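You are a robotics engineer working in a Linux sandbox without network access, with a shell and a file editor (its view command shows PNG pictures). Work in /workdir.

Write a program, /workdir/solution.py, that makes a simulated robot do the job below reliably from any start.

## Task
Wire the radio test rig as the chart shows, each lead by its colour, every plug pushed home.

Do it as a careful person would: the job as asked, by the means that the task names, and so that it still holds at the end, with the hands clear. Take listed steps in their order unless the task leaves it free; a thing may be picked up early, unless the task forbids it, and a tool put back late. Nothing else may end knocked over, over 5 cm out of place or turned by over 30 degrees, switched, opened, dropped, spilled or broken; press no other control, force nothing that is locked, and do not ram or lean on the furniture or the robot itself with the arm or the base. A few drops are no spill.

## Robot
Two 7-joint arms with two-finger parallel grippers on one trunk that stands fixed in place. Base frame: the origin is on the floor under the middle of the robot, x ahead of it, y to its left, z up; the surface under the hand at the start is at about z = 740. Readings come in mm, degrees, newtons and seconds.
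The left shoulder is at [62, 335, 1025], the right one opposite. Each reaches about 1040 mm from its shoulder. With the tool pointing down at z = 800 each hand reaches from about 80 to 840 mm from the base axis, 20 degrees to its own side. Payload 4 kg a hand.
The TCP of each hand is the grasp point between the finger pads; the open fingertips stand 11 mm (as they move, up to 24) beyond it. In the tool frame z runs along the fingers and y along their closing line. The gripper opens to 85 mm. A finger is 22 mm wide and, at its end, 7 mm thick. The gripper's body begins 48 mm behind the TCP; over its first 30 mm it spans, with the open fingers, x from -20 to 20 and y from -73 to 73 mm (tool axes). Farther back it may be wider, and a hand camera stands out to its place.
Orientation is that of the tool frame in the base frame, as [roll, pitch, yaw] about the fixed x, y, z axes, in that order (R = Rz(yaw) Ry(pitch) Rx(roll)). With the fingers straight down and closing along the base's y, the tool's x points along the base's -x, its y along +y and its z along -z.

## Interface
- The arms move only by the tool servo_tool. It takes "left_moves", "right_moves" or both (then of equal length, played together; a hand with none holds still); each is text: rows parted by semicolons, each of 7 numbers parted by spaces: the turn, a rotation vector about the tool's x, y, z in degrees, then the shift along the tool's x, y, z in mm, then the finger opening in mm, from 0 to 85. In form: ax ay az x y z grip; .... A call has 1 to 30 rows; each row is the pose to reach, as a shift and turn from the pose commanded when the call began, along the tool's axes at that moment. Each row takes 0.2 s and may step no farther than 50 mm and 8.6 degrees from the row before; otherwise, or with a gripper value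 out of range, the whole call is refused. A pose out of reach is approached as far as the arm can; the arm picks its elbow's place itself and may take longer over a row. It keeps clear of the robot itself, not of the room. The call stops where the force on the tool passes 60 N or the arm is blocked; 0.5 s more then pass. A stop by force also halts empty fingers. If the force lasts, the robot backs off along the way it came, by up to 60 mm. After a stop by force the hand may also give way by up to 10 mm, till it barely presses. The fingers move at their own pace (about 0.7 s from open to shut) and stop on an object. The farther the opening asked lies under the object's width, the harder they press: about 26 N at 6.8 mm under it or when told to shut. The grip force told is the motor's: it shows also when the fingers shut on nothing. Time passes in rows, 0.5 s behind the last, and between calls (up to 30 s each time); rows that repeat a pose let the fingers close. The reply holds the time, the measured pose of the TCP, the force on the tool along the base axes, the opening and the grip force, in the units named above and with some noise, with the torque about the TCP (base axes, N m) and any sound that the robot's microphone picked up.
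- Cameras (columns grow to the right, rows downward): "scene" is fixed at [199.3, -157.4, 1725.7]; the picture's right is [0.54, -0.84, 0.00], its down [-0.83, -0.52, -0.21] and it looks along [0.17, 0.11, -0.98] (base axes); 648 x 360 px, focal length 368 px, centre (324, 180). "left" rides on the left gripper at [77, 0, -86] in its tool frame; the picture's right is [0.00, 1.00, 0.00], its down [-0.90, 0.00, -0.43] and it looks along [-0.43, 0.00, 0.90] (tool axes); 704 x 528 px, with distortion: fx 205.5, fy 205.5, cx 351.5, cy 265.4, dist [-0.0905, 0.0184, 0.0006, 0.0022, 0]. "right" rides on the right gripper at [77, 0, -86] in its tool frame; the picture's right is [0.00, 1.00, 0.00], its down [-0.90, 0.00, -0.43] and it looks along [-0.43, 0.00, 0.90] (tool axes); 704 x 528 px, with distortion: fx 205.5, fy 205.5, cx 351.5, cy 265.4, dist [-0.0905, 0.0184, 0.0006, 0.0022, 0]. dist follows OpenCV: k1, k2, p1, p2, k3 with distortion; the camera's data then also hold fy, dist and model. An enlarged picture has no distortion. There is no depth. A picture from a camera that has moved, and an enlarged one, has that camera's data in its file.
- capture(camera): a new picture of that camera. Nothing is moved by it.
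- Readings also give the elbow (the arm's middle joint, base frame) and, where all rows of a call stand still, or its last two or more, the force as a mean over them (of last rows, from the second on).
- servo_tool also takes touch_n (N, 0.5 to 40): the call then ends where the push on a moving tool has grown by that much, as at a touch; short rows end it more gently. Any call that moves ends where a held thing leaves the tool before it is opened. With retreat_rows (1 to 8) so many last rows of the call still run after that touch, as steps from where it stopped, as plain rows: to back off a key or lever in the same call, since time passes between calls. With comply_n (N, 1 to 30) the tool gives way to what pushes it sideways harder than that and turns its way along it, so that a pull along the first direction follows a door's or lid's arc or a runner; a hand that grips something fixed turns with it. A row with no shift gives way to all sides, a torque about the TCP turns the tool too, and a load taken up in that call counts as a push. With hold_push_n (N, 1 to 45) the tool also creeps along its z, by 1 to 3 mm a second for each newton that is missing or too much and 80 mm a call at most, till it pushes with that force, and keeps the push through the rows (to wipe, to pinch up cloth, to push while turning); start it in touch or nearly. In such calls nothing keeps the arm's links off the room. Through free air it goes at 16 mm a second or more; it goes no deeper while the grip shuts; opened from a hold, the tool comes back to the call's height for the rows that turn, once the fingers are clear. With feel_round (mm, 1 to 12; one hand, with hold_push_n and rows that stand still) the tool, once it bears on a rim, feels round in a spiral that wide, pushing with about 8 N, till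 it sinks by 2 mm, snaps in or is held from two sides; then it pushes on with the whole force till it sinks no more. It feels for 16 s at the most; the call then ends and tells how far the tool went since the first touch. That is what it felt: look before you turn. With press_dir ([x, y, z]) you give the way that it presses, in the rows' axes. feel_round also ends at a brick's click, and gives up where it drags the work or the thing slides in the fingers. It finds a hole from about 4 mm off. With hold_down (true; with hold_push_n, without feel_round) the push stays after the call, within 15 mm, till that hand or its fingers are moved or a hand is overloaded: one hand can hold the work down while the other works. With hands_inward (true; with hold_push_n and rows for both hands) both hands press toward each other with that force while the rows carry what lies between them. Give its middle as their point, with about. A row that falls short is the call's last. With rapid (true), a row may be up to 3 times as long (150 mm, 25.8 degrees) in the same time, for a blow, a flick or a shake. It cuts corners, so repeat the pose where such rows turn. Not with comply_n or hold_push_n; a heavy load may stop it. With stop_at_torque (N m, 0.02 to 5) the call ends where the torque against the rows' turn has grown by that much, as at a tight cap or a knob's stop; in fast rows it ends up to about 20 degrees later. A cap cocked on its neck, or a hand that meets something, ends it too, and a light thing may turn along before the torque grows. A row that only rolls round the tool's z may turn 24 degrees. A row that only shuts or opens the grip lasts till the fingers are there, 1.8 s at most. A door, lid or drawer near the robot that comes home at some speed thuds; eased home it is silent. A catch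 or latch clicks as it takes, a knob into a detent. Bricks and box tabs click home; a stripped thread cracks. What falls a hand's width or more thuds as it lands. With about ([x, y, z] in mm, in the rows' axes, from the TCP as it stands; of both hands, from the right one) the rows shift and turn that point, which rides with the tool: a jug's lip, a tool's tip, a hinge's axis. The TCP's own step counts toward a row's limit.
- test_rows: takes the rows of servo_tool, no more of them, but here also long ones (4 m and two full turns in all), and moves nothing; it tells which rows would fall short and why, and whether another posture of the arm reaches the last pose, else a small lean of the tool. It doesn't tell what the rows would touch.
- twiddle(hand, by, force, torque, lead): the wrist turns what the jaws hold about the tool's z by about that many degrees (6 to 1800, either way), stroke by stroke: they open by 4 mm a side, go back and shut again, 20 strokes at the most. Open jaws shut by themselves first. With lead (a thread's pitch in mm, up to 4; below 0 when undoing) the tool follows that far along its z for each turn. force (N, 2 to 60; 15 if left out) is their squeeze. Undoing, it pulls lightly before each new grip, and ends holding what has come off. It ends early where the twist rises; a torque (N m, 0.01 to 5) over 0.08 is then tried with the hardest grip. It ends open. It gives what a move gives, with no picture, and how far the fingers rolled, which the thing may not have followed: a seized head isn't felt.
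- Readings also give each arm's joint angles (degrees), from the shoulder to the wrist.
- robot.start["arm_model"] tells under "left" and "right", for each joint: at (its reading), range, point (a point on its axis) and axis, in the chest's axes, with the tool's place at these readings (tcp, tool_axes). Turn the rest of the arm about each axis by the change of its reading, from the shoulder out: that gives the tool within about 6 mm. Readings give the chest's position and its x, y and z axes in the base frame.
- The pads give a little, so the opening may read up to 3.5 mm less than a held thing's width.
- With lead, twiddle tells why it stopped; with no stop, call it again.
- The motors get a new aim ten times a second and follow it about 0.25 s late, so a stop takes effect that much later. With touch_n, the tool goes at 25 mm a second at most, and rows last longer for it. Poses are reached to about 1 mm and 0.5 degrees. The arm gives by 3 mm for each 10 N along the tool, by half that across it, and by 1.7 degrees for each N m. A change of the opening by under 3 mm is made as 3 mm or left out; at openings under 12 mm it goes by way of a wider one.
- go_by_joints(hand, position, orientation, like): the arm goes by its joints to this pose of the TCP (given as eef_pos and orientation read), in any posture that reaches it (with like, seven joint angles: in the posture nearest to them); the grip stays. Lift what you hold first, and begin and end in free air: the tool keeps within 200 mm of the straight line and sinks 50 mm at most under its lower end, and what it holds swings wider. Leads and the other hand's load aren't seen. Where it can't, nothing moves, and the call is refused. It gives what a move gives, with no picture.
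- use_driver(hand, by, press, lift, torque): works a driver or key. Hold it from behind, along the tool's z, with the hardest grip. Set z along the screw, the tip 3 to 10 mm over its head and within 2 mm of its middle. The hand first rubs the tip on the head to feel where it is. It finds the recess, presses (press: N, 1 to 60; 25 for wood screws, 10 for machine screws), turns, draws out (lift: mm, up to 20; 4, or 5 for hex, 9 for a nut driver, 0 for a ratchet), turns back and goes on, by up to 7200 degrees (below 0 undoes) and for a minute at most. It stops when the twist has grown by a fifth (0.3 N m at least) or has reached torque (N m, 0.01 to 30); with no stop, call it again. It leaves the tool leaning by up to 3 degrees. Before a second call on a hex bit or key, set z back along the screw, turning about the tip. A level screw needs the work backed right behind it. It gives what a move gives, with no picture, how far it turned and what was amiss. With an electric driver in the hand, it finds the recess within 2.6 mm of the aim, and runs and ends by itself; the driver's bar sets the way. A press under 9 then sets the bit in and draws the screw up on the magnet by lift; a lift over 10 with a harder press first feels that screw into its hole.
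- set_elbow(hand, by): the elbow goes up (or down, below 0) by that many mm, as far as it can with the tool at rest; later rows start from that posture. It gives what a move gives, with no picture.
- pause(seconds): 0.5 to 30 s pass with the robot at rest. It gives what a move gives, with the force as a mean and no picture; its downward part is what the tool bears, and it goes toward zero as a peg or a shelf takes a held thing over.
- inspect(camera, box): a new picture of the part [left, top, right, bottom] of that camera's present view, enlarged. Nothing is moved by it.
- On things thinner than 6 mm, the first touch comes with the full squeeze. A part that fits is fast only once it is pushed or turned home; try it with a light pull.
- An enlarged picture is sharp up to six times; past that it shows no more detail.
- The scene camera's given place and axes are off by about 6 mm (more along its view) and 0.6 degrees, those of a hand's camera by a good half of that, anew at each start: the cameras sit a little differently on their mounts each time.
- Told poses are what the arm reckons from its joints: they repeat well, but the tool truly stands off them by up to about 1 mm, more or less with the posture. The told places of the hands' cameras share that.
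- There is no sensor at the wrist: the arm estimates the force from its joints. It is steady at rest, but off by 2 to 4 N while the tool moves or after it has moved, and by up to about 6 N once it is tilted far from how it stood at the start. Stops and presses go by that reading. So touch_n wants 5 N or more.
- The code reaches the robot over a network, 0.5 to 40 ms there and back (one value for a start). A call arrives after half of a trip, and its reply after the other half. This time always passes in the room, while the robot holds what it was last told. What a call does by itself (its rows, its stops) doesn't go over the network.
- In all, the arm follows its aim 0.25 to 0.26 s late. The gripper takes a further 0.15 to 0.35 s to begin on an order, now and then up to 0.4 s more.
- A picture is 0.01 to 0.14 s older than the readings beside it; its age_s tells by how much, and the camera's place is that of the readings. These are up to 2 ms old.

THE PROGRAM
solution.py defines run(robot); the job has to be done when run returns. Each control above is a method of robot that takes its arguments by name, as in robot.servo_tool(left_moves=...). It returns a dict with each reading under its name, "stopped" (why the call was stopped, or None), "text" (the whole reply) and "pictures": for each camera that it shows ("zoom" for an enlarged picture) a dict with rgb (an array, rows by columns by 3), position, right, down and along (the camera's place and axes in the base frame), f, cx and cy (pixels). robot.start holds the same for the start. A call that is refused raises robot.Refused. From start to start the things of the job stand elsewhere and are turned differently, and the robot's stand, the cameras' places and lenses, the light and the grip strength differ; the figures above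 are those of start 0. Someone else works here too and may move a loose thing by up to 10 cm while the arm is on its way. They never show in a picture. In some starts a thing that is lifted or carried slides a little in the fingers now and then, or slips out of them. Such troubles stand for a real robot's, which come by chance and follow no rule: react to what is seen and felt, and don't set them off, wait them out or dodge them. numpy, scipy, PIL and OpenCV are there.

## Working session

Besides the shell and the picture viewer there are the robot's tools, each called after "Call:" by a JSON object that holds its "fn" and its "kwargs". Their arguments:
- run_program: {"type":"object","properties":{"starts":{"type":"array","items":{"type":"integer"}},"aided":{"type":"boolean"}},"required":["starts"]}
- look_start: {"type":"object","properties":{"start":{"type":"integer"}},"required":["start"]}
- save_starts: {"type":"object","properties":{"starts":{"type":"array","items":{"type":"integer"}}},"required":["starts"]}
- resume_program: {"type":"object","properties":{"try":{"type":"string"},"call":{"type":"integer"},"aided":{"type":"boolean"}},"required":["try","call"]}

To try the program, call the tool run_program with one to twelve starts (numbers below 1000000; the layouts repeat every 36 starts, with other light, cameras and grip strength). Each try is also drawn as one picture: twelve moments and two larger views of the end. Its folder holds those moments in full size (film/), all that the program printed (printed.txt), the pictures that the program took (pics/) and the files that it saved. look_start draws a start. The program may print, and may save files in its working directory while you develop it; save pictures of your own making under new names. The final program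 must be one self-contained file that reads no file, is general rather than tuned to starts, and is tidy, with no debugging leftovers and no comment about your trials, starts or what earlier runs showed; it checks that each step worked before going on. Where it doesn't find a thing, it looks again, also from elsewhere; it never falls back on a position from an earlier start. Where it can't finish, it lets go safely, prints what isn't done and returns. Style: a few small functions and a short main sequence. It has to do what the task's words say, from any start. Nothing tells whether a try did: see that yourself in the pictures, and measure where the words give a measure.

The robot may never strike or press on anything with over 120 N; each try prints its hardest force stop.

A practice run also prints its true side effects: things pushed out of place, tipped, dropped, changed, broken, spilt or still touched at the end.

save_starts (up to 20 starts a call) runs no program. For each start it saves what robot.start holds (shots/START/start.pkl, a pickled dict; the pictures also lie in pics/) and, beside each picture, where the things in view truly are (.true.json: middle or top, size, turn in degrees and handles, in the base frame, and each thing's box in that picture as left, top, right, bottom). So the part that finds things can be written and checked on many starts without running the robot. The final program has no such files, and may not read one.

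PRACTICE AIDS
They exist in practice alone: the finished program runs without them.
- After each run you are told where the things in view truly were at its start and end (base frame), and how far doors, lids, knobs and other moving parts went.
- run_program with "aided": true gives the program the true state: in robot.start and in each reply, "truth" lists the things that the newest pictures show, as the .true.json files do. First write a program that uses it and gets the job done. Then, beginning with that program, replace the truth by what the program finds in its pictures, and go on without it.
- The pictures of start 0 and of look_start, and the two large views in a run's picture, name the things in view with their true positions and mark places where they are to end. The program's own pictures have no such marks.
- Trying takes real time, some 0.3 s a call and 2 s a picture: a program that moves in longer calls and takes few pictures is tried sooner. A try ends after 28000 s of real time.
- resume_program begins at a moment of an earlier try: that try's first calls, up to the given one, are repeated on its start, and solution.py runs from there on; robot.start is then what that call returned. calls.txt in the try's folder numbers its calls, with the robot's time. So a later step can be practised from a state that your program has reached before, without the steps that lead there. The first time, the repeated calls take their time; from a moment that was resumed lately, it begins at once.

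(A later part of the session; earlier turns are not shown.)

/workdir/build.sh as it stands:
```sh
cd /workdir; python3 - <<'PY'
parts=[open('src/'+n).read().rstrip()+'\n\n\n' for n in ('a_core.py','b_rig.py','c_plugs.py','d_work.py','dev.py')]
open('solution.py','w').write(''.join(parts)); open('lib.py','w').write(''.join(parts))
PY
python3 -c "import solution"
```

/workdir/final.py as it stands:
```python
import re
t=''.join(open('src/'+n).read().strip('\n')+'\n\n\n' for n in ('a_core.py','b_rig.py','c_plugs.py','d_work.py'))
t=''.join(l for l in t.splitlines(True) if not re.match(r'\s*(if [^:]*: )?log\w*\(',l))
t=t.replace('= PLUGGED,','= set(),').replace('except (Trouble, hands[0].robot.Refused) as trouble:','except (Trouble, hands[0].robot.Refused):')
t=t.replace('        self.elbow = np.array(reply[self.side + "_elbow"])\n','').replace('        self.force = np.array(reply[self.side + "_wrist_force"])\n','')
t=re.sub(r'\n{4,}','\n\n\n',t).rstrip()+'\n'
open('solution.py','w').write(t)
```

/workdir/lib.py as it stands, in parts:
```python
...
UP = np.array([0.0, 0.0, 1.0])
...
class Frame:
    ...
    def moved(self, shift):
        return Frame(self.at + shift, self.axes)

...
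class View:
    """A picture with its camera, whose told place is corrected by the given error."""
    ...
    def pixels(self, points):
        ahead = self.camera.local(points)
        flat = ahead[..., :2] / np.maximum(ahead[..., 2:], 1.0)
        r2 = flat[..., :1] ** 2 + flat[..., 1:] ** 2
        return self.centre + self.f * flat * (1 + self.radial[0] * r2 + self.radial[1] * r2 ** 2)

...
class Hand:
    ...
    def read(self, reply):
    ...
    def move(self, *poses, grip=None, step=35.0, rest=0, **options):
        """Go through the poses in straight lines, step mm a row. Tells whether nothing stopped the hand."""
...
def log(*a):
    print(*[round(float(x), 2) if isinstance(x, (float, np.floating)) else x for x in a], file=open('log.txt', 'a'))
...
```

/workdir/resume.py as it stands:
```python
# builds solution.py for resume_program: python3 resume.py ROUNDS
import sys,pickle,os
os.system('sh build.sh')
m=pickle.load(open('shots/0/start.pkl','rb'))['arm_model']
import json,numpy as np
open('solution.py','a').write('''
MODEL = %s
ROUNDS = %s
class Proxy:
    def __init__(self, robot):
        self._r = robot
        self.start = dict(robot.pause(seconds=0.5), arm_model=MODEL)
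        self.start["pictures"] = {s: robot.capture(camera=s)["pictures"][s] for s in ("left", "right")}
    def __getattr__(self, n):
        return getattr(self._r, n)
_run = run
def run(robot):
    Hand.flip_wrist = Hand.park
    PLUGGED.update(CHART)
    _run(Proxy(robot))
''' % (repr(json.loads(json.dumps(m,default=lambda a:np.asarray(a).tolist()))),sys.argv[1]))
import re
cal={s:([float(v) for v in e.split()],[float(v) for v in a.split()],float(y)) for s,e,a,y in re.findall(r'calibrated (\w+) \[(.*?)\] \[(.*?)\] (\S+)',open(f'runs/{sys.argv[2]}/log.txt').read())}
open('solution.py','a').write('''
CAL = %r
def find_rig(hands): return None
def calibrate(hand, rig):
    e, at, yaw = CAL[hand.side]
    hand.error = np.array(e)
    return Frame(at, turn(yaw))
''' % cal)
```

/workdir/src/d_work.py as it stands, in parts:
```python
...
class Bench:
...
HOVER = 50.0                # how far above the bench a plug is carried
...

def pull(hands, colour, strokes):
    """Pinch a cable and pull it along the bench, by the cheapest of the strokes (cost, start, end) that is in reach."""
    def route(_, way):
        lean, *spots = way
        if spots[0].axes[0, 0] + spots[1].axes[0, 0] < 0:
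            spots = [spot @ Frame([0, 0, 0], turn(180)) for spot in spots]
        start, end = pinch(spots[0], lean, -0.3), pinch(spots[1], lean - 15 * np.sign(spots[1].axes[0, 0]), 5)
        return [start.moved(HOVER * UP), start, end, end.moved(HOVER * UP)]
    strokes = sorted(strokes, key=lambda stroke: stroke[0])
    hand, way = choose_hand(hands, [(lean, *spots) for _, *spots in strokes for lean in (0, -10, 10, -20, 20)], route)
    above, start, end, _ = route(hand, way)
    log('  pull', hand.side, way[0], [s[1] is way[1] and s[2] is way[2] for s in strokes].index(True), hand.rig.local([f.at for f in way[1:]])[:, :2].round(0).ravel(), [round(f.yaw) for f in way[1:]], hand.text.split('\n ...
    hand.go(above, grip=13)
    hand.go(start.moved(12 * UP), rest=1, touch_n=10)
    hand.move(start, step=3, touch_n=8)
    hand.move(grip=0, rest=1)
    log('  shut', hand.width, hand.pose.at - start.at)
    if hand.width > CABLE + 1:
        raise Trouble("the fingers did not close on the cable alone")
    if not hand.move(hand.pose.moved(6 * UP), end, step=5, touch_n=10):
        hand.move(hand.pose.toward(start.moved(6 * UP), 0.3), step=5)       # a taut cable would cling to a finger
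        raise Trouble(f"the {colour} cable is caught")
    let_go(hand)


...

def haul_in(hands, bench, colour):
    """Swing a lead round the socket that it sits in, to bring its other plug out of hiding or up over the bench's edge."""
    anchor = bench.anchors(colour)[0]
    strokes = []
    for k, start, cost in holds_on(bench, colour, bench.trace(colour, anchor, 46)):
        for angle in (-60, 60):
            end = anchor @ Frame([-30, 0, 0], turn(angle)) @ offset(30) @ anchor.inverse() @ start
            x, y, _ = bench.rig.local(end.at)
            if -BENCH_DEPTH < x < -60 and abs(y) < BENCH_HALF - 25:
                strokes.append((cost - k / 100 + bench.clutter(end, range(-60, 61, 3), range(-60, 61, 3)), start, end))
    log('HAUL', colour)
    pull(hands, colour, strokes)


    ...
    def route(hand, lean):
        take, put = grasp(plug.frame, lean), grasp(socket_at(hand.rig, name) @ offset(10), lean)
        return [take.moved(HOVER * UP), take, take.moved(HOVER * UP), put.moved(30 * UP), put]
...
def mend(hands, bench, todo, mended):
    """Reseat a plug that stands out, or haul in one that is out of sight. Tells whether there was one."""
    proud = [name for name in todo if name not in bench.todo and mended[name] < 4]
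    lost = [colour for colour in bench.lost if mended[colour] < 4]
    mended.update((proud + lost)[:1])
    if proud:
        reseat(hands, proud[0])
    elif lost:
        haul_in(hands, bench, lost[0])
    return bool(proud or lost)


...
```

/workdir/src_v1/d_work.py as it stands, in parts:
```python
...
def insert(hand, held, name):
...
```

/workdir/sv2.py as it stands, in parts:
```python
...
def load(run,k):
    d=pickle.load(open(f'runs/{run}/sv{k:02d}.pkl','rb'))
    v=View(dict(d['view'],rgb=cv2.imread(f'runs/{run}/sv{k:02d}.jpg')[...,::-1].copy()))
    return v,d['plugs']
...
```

View /workdir/v/a.png

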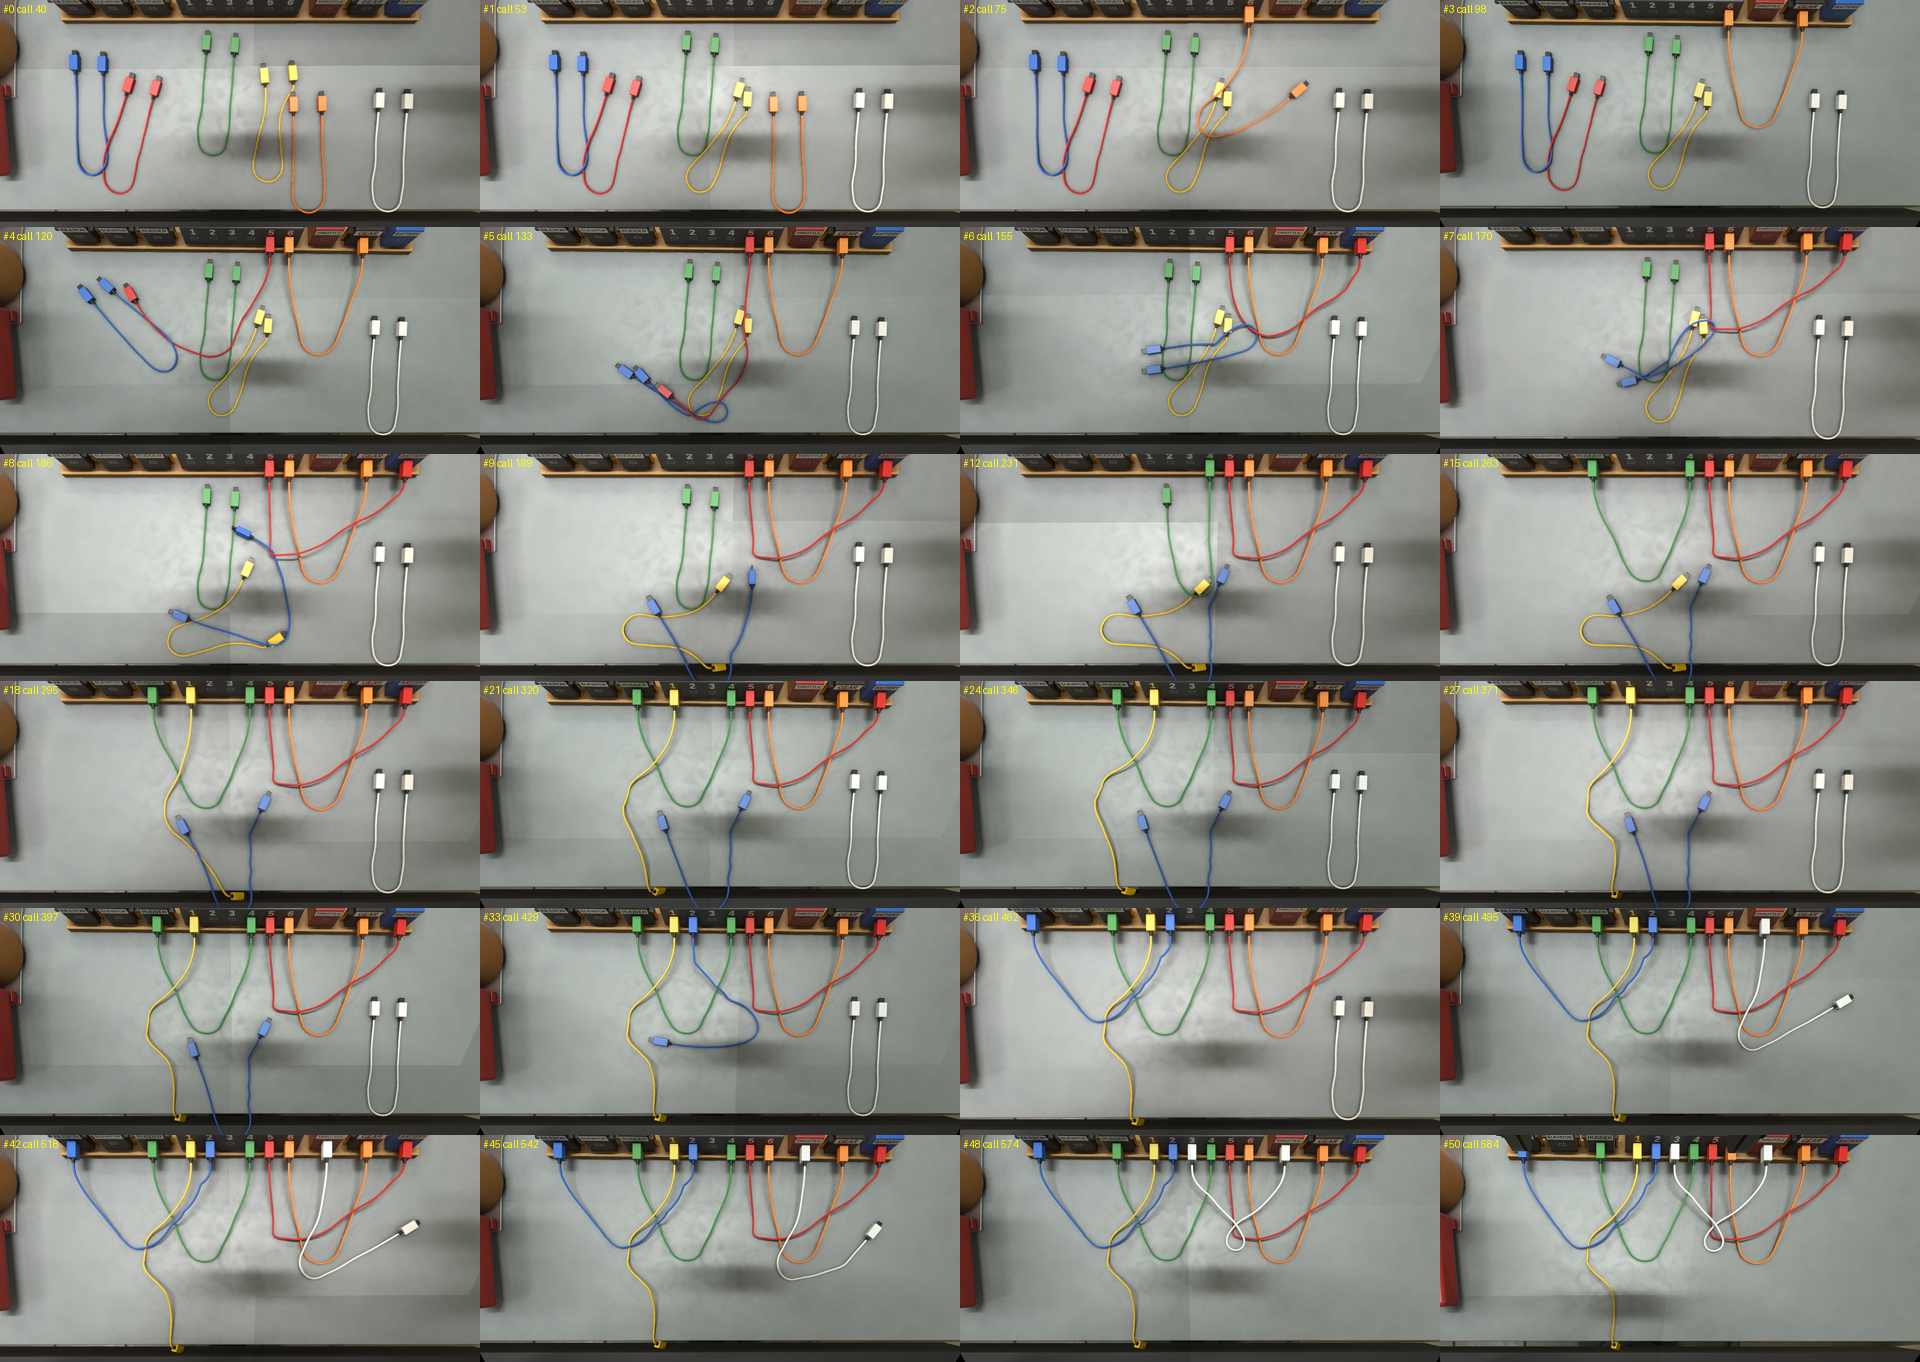

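```bash
cd /workdir && python3 resume.py 3 040_start54234 && echo ok
```

```text
ok
```

Call:
{"fn": "resume_program", "kwargs": {"try": "040_start54234", "call": 293}}

```text
start 54234: the program ran to its end; ended at 591 s after 84 calls; force stops 0; side effects: yellow lead b is still touched; picture: runs/041_start54234/film.png
truly, at the start (base frame, mm): yellow lead middle [290.0, -96.0, 742.0]; yellow plug middle [383.0, -85.0, 744.0], turned -85.0 degrees; yellow plug middle [387.0, -127.0, 744.0], turned -85.0 degrees; blue lead middle [303.0, 172.0, 743.0]; blue plug middle [402.0, 194.0, 744.0], turned -89.0 degrees; blue plug middle [400.0, 153.0, 744.0], turned -91.0 degrees; white lead middle [248.0, -272.0, 742.0]; white plug middle [347.0, -256.0, 744.0], turned -92.0 degrees; white plug middle [345.0, -297.0, 744.0], turned -92.0 degrees; green lead middle [331.0, -13.0, 742.0]; green plug middle [431.0, -1.0, 744.0], turned -95.0 degrees; green plug middle [427.0, -43.0, 744.0], turned -95.0 degrees; red lead middle [273.0, 121.0, 742.0]; red plug middle [369.0, 113.0, 744.0], turned -107.0 degrees; red plug middle [365.0, 74.0, 744.0], turned -107.0 degrees; orange lead middle [244.0, -152.0, 742.0]
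truly, at the end (base frame, mm): yellow lead middle [308.0, 51.0, 751.0]; yellow plug middle [458.0, 18.0, 767.0], turned -90.0 degrees; yellow plug middle [169.0, 21.0, 719.0], turned 164.0 degrees; blue lead middle [208.0, -33.0, 744.0]; blue plug middle [287.0, 22.0, 744.0], turned -75.0 degrees; blue plug middle [314.0, -87.0, 745.0], turned -118.0 degrees; white lead middle [248.0, -272.0, 742.0]; white plug middle [347.0, -256.0, 744.0], turned -92.0 degrees; white plug middle [345.0, -297.0, 744.0], turned -92.0 degrees; green lead middle [366.0, 3.0, 752.0]; green plug middle [458.0, 70.0, 767.0], turned -90.0 degrees; green plug middle [458.0, -63.0, 767.0], turned -90.0 degrees; red lead middle [378.0, -166.0, 757.0]; red plug middle [458.0, -279.0, 767.0], turned -94.0 degrees; red plug middle [458.0, -90.0, 767.0], turned -90.0 degrees; orange lead middle [364.0, -171.0, 753.0]
Not plugged in: ELEVATOR, 2, AILERON, 3, THROTTLE
```

```bash
cd /workdir && cp tidy_v9.py solution.py; grep -v -E "seen|order" runs/041_start54234/log.txt | cut -c1-170
```

```text
survey 1
survey 2
survey 3
HAUL yellow
  pull left 0 0 [-169.  112.  -60.  210.] [4, -56] time_s: 482.2
  shut 2.0 [0.61 0.48 0.  ]
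   mv left 498.8 [404. 152. 771.] short 94 F [-2. -1. -2.] w 2.0 14 (left hand): the force on the tool changed by as much as  [] [  11.   46.  -44.  116. -135.  -42.  -67
TROUBLE the yellow cable is caught
survey 4
survey 5
survey 6
HAUL yellow
  pull right 0 0 [-201.  147. -184.  -41.] [22, 82] time_s: 522.3
  shut 0.9 [-0.01 -0.08  0.8 ]
   mv right 539.7 [277. -40. 771.] short 67 F [-0.  0.  0.] w 0.4 18 (right hand): the force on the tool changed by as much as [] [ 85.  46.  39. 108. 142. -47.  21.]
TROUBLE the yellow cable is caught
survey 7
survey 8
survey 9
HAUL yellow
  pull left 0 0 [-200.   93.  -93.  227.] [52, -8] time_s: 565.5
  shut 0.9 [0.32 0.11 0.2 ]
   mv left 580.7 [355. 150. 771.] short 122 F [-2. -1. -2.] w 0.9 8 (left hand): the force on the tool changed by as much as w [] [  27.   39.  -31.  124. -142.  -27. -13
TROUBLE the yellow cable is caught
   reposture left [ -58.   37. -100.   99. -144.  -88.  -45.]
```

```bash
cd /workdir && python3 - <<'E'
import glob,json,numpy as np
from PIL import Image, ImageDraw
import sys; sys.path.insert(0,'.')
from lib import View
z=sorted(glob.glob('runs/041_start54234/pics/*_zoom.png'),key=lambda p:int(p.split('/')[-1].split('_')[0]))
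ims=[]
for p in z:
    c=json.load(open(p[:-3]+'json')); c['rgb']=np.array(Image.open(p).convert('RGB')); v=View(c)
    u=v.pixels(np.array([180,20,725.]))
    if 90<u[0]<610 and 40<u[1]<480:
        ims.append((p,Image.fromarray(c['rgb']).crop((u[0]-100,u[1]-70,u[0]+100,u[1]+80)).rotate(180).resize((400,300),Image.LANCZOS),c['position']))
ims=ims[::max(1,len(ims)//4)][:4]
M=Image.new('RGB',(1600,300))
for k,(p,i,pos) in enumerate(ims): M.paste(i,(400*k,0)); ImageDraw.Draw(M).text((400*k+3,3),p[-12:]+str(pos),fill='yellow')
M.save('v/a.png')
E
```

```text
(no output)
```

View /workdir/v/a.png

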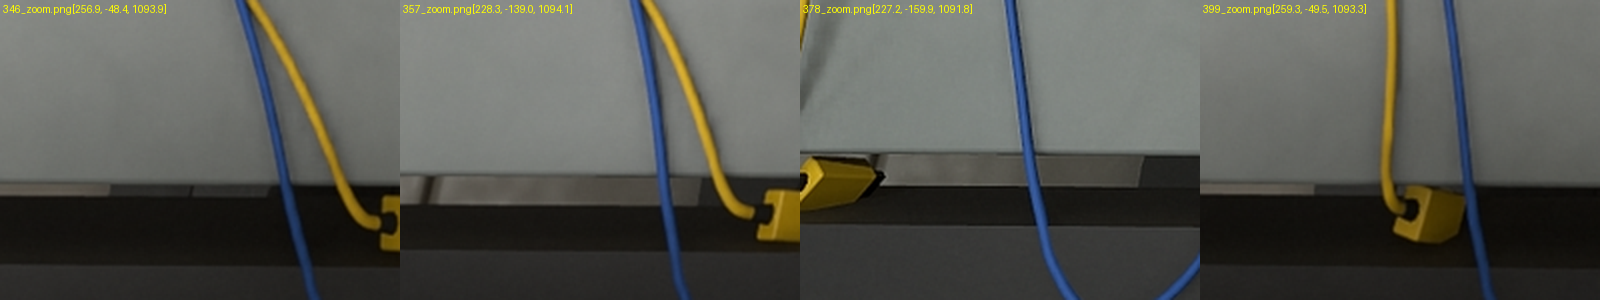

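```bash
cd /workdir && cp -r src src_v9 && python3 - <<'E'
def sub(p,pairs):
    t=open(p).read()
    for a,b in pairs:
        assert t.count(a)==1,(p,a); t=t.replace(a,b)
    open(p,'w').write(t)
sub('src/d_work.py',[('''def pull(hands, colour, strokes):
    """Pinch a cable and pull it along the bench, by the cheapest of the strokes (cost, start, end) that is in reach."""
''','''def swung_up(pose, pivot):
    """The pose raised without getting any farther from the pivot."""
    inward = (pivot - pose.at) * [1, 1, 0]
    return pose.moved(0.2 * inward + 0.55 * np.linalg.norm(inward) * UP)


def pull(hands, colour, strokes, pivot=None):
    """Pinch a cable and pull it by the cheapest of the strokes (cost, start, end) that is in reach.

    It goes along the bench or, if a pivot is given, up and round that."""
'''),
('''        return [start.moved(HOVER * UP), start, end, end.moved(HOVER * UP)]
''','''        between = [start.moved(6 * UP)] if pivot is None else [swung_up(start, pivot), swung_up(end, pivot)]
        return [start.moved(HOVER * UP), start, *between, end, end.moved(HOVER * UP)]
'''),
('    above, start, end, _ = route(hand, way)\n','    above, start, *path, _ = route(hand, way)\n'),
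('hand.move(hand.pose.moved(6 * UP), end, step=5, touch_n=10)','hand.move(*path, step=5, touch_n=10)'),
('def haul_in(hands, bench, colour):','def haul_in(hands, bench, colour, lift):'),
('''    log('HAUL', colour)
    pull(hands, colour, strokes)
''','''    log('HAUL', colour, lift)
    pull(hands, colour, strokes, anchor([-30, 0, 0]) if lift else None)
'''),
('if mended[colour] < 4]','if mended[colour] < 6]'),
('haul_in(hands, bench, lost[0])','haul_in(hands, bench, lost[0], lift=mended[lost[0]] % 2 == 1)'),
])
E
python3 resume.py 3 040_start54234 && echo ok
```

```text
ok
```

Call:
{"fn": "resume_program", "kwargs": {"try": "040_start54234", "call": 293}}

```text
start 54234: the program ran to its end; ended at 587 s after 81 calls; force stops 0; side effects: none; picture: runs/042_start54234/film.png
truly, at the start (base frame, mm): yellow lead middle [290.0, -96.0, 742.0]; yellow plug middle [383.0, -85.0, 744.0], turned -85.0 degrees; yellow plug middle [387.0, -127.0, 744.0], turned -85.0 degrees; blue lead middle [303.0, 172.0, 743.0]; blue plug middle [402.0, 194.0, 744.0], turned -89.0 degrees; blue plug middle [400.0, 153.0, 744.0], turned -91.0 degrees; white lead middle [248.0, -272.0, 742.0]; white plug middle [347.0, -256.0, 744.0], turned -92.0 degrees; white plug middle [345.0, -297.0, 744.0], turned -92.0 degrees; green lead middle [331.0, -13.0, 742.0]; green plug middle [431.0, -1.0, 744.0], turned -95.0 degrees; green plug middle [427.0, -43.0, 744.0], turned -95.0 degrees; red lead middle [273.0, 121.0, 742.0]; red plug middle [369.0, 113.0, 744.0], turned -107.0 degrees; red plug middle [365.0, 74.0, 744.0], turned -107.0 degrees; orange lead middle [244.0, -152.0, 742.0]
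truly, at the end (base frame, mm): yellow lead middle [422.0, 121.0, 756.0]; yellow plug middle [458.0, 18.0, 767.0], turned -91.0 degrees; yellow plug middle [458.0, 125.0, 768.0], turned -90.0 degrees; blue lead middle [331.0, -44.0, 748.0]; blue plug middle [289.0, 53.0, 744.0], turned -11.0 degrees; blue plug middle [458.0, -9.0, 767.0], turned -90.0 degrees; white lead middle [248.0, -272.0, 742.0]; white plug middle [347.0, -256.0, 744.0], turned -92.0 degrees; white plug middle [345.0, -297.0, 744.0], turned -92.0 degrees; green lead middle [366.0, 4.0, 752.0]; green plug middle [458.0, 70.0, 767.0], turned -90.0 degrees; green plug middle [458.0, -63.0, 767.0], turned -90.0 degrees; red lead middle [378.0, -166.0, 757.0]; red plug middle [458.0, -279.0, 767.0], turned -94.0 degrees; red plug middle [458.0, -90.0, 767.0], turned -90.0 degrees; orange lead middle [364.0, -171.0, 753.0]
Not plugged in: 2, AILERON, 3, THROTTLE
```

```bash
cd /workdir && cp tidy_v9.py solution.py; grep -v -E "seen|order" runs/042_start54234/log.txt | cut -c1-170
```

```text
survey 1
survey 2
survey 3
HAUL yellow True
  pull left 0 0 [-169.  112.  -61.  210.] [6, -54] time_s: 484.1
  shut 2.0 [ 0.35 -0.77 -0.1 ]
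survey 4
PLAN yellow ELEVATOR right 8 time_s: 465.1
  close 1.0 free 0.63 [ 0.8 -1.  -1.1] [-0.2  0.8 -0.5] flat 0.56 [ 0.2 -0.7  0. ] [ 0.   0.  -0.2] edge 0.48
  grip 12.1 [-0.5  0.1  0.1] [-0.9   0.59 -0.28]
  held 0.51 [ 1.5 -0.2  0.2] [ 0.  -0.9 -0. ] w 12.1
  carried [-0.5  0.7 -0.2] arch 16
  held 0.53 [ 0.  -0.1  0.1] [ 0.  -0.3 -0. ] w 12.1
  socket 0.93 [0.   0.27 0.16] [-0.8  1.3  0.5]
  push False False [-1.87 -0.05 -1.33] [-3.2  1.4 -2.4]
  held 0.54 [-0.2  0.1 -0.1] [-0.   0.6  0. ] w 12.1
  socket 0.93 [-0.   -0.14 -0.03] [ 0.9  0.5 -0.9]
   mv right 553.3 [436. 125. 790.] short 15 F [-3. -1.  2.] w 12.1 2 (right hand): it sank and bears again, or is held from two ['the right tool went since the first touc
  push True True [ 1.92 -0.15 -1.13] [-2.9 -1.   1.9]
survey 5
PLAN blue 2 right 8 time_s: 558.2
  close 1.0 free 0.56 [ 0.8 -0.4 -1. ] [-0.1  2.8 -0.4] flat 0.46 [ 0.7 -0.2  0. ] [0.  0.  0.2] edge 0.37
  grip 12.1 [-1.5 -1.   0.7] [ 0.56  0.35 -0.08]
  held 0.44 [0.2 0.  0. ] [ 0.  -0.2 -0. ] w 12.1
  carried [-1.8  0.1  0.1] arch 51
  held 0.45 [ 0.1 -0.3 -0.1] [0.  0.5 0. ] w 12.1
  socket 0.92 [ 0.    0.08 -0.09] [-0.7 -0.9  0.7]
  push False True [ 1.27 -0.48 -0.63] [ 0.2  0.8 -3.5]
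```

```bash
cd /workdir && python3 final.py && python3 -c "import solution" && cp solution.py tidy_v10.py && cp -r src src_v10 && grep -c "" solution.py && grep -n -E "\blog\w*\(|PLUGGED|pickle" solution.py | grep -v np.log; python3 -c "print([57600+36*i+l for i,l in enumerate((18,0,26,11,31,21,24,28,13,30,16,33))])"
```

```text
1034
[57618, 57636, 57698, 57719, 57775, 57801, 57840, 57880, 57901, 57954, 57976, 58029]
```

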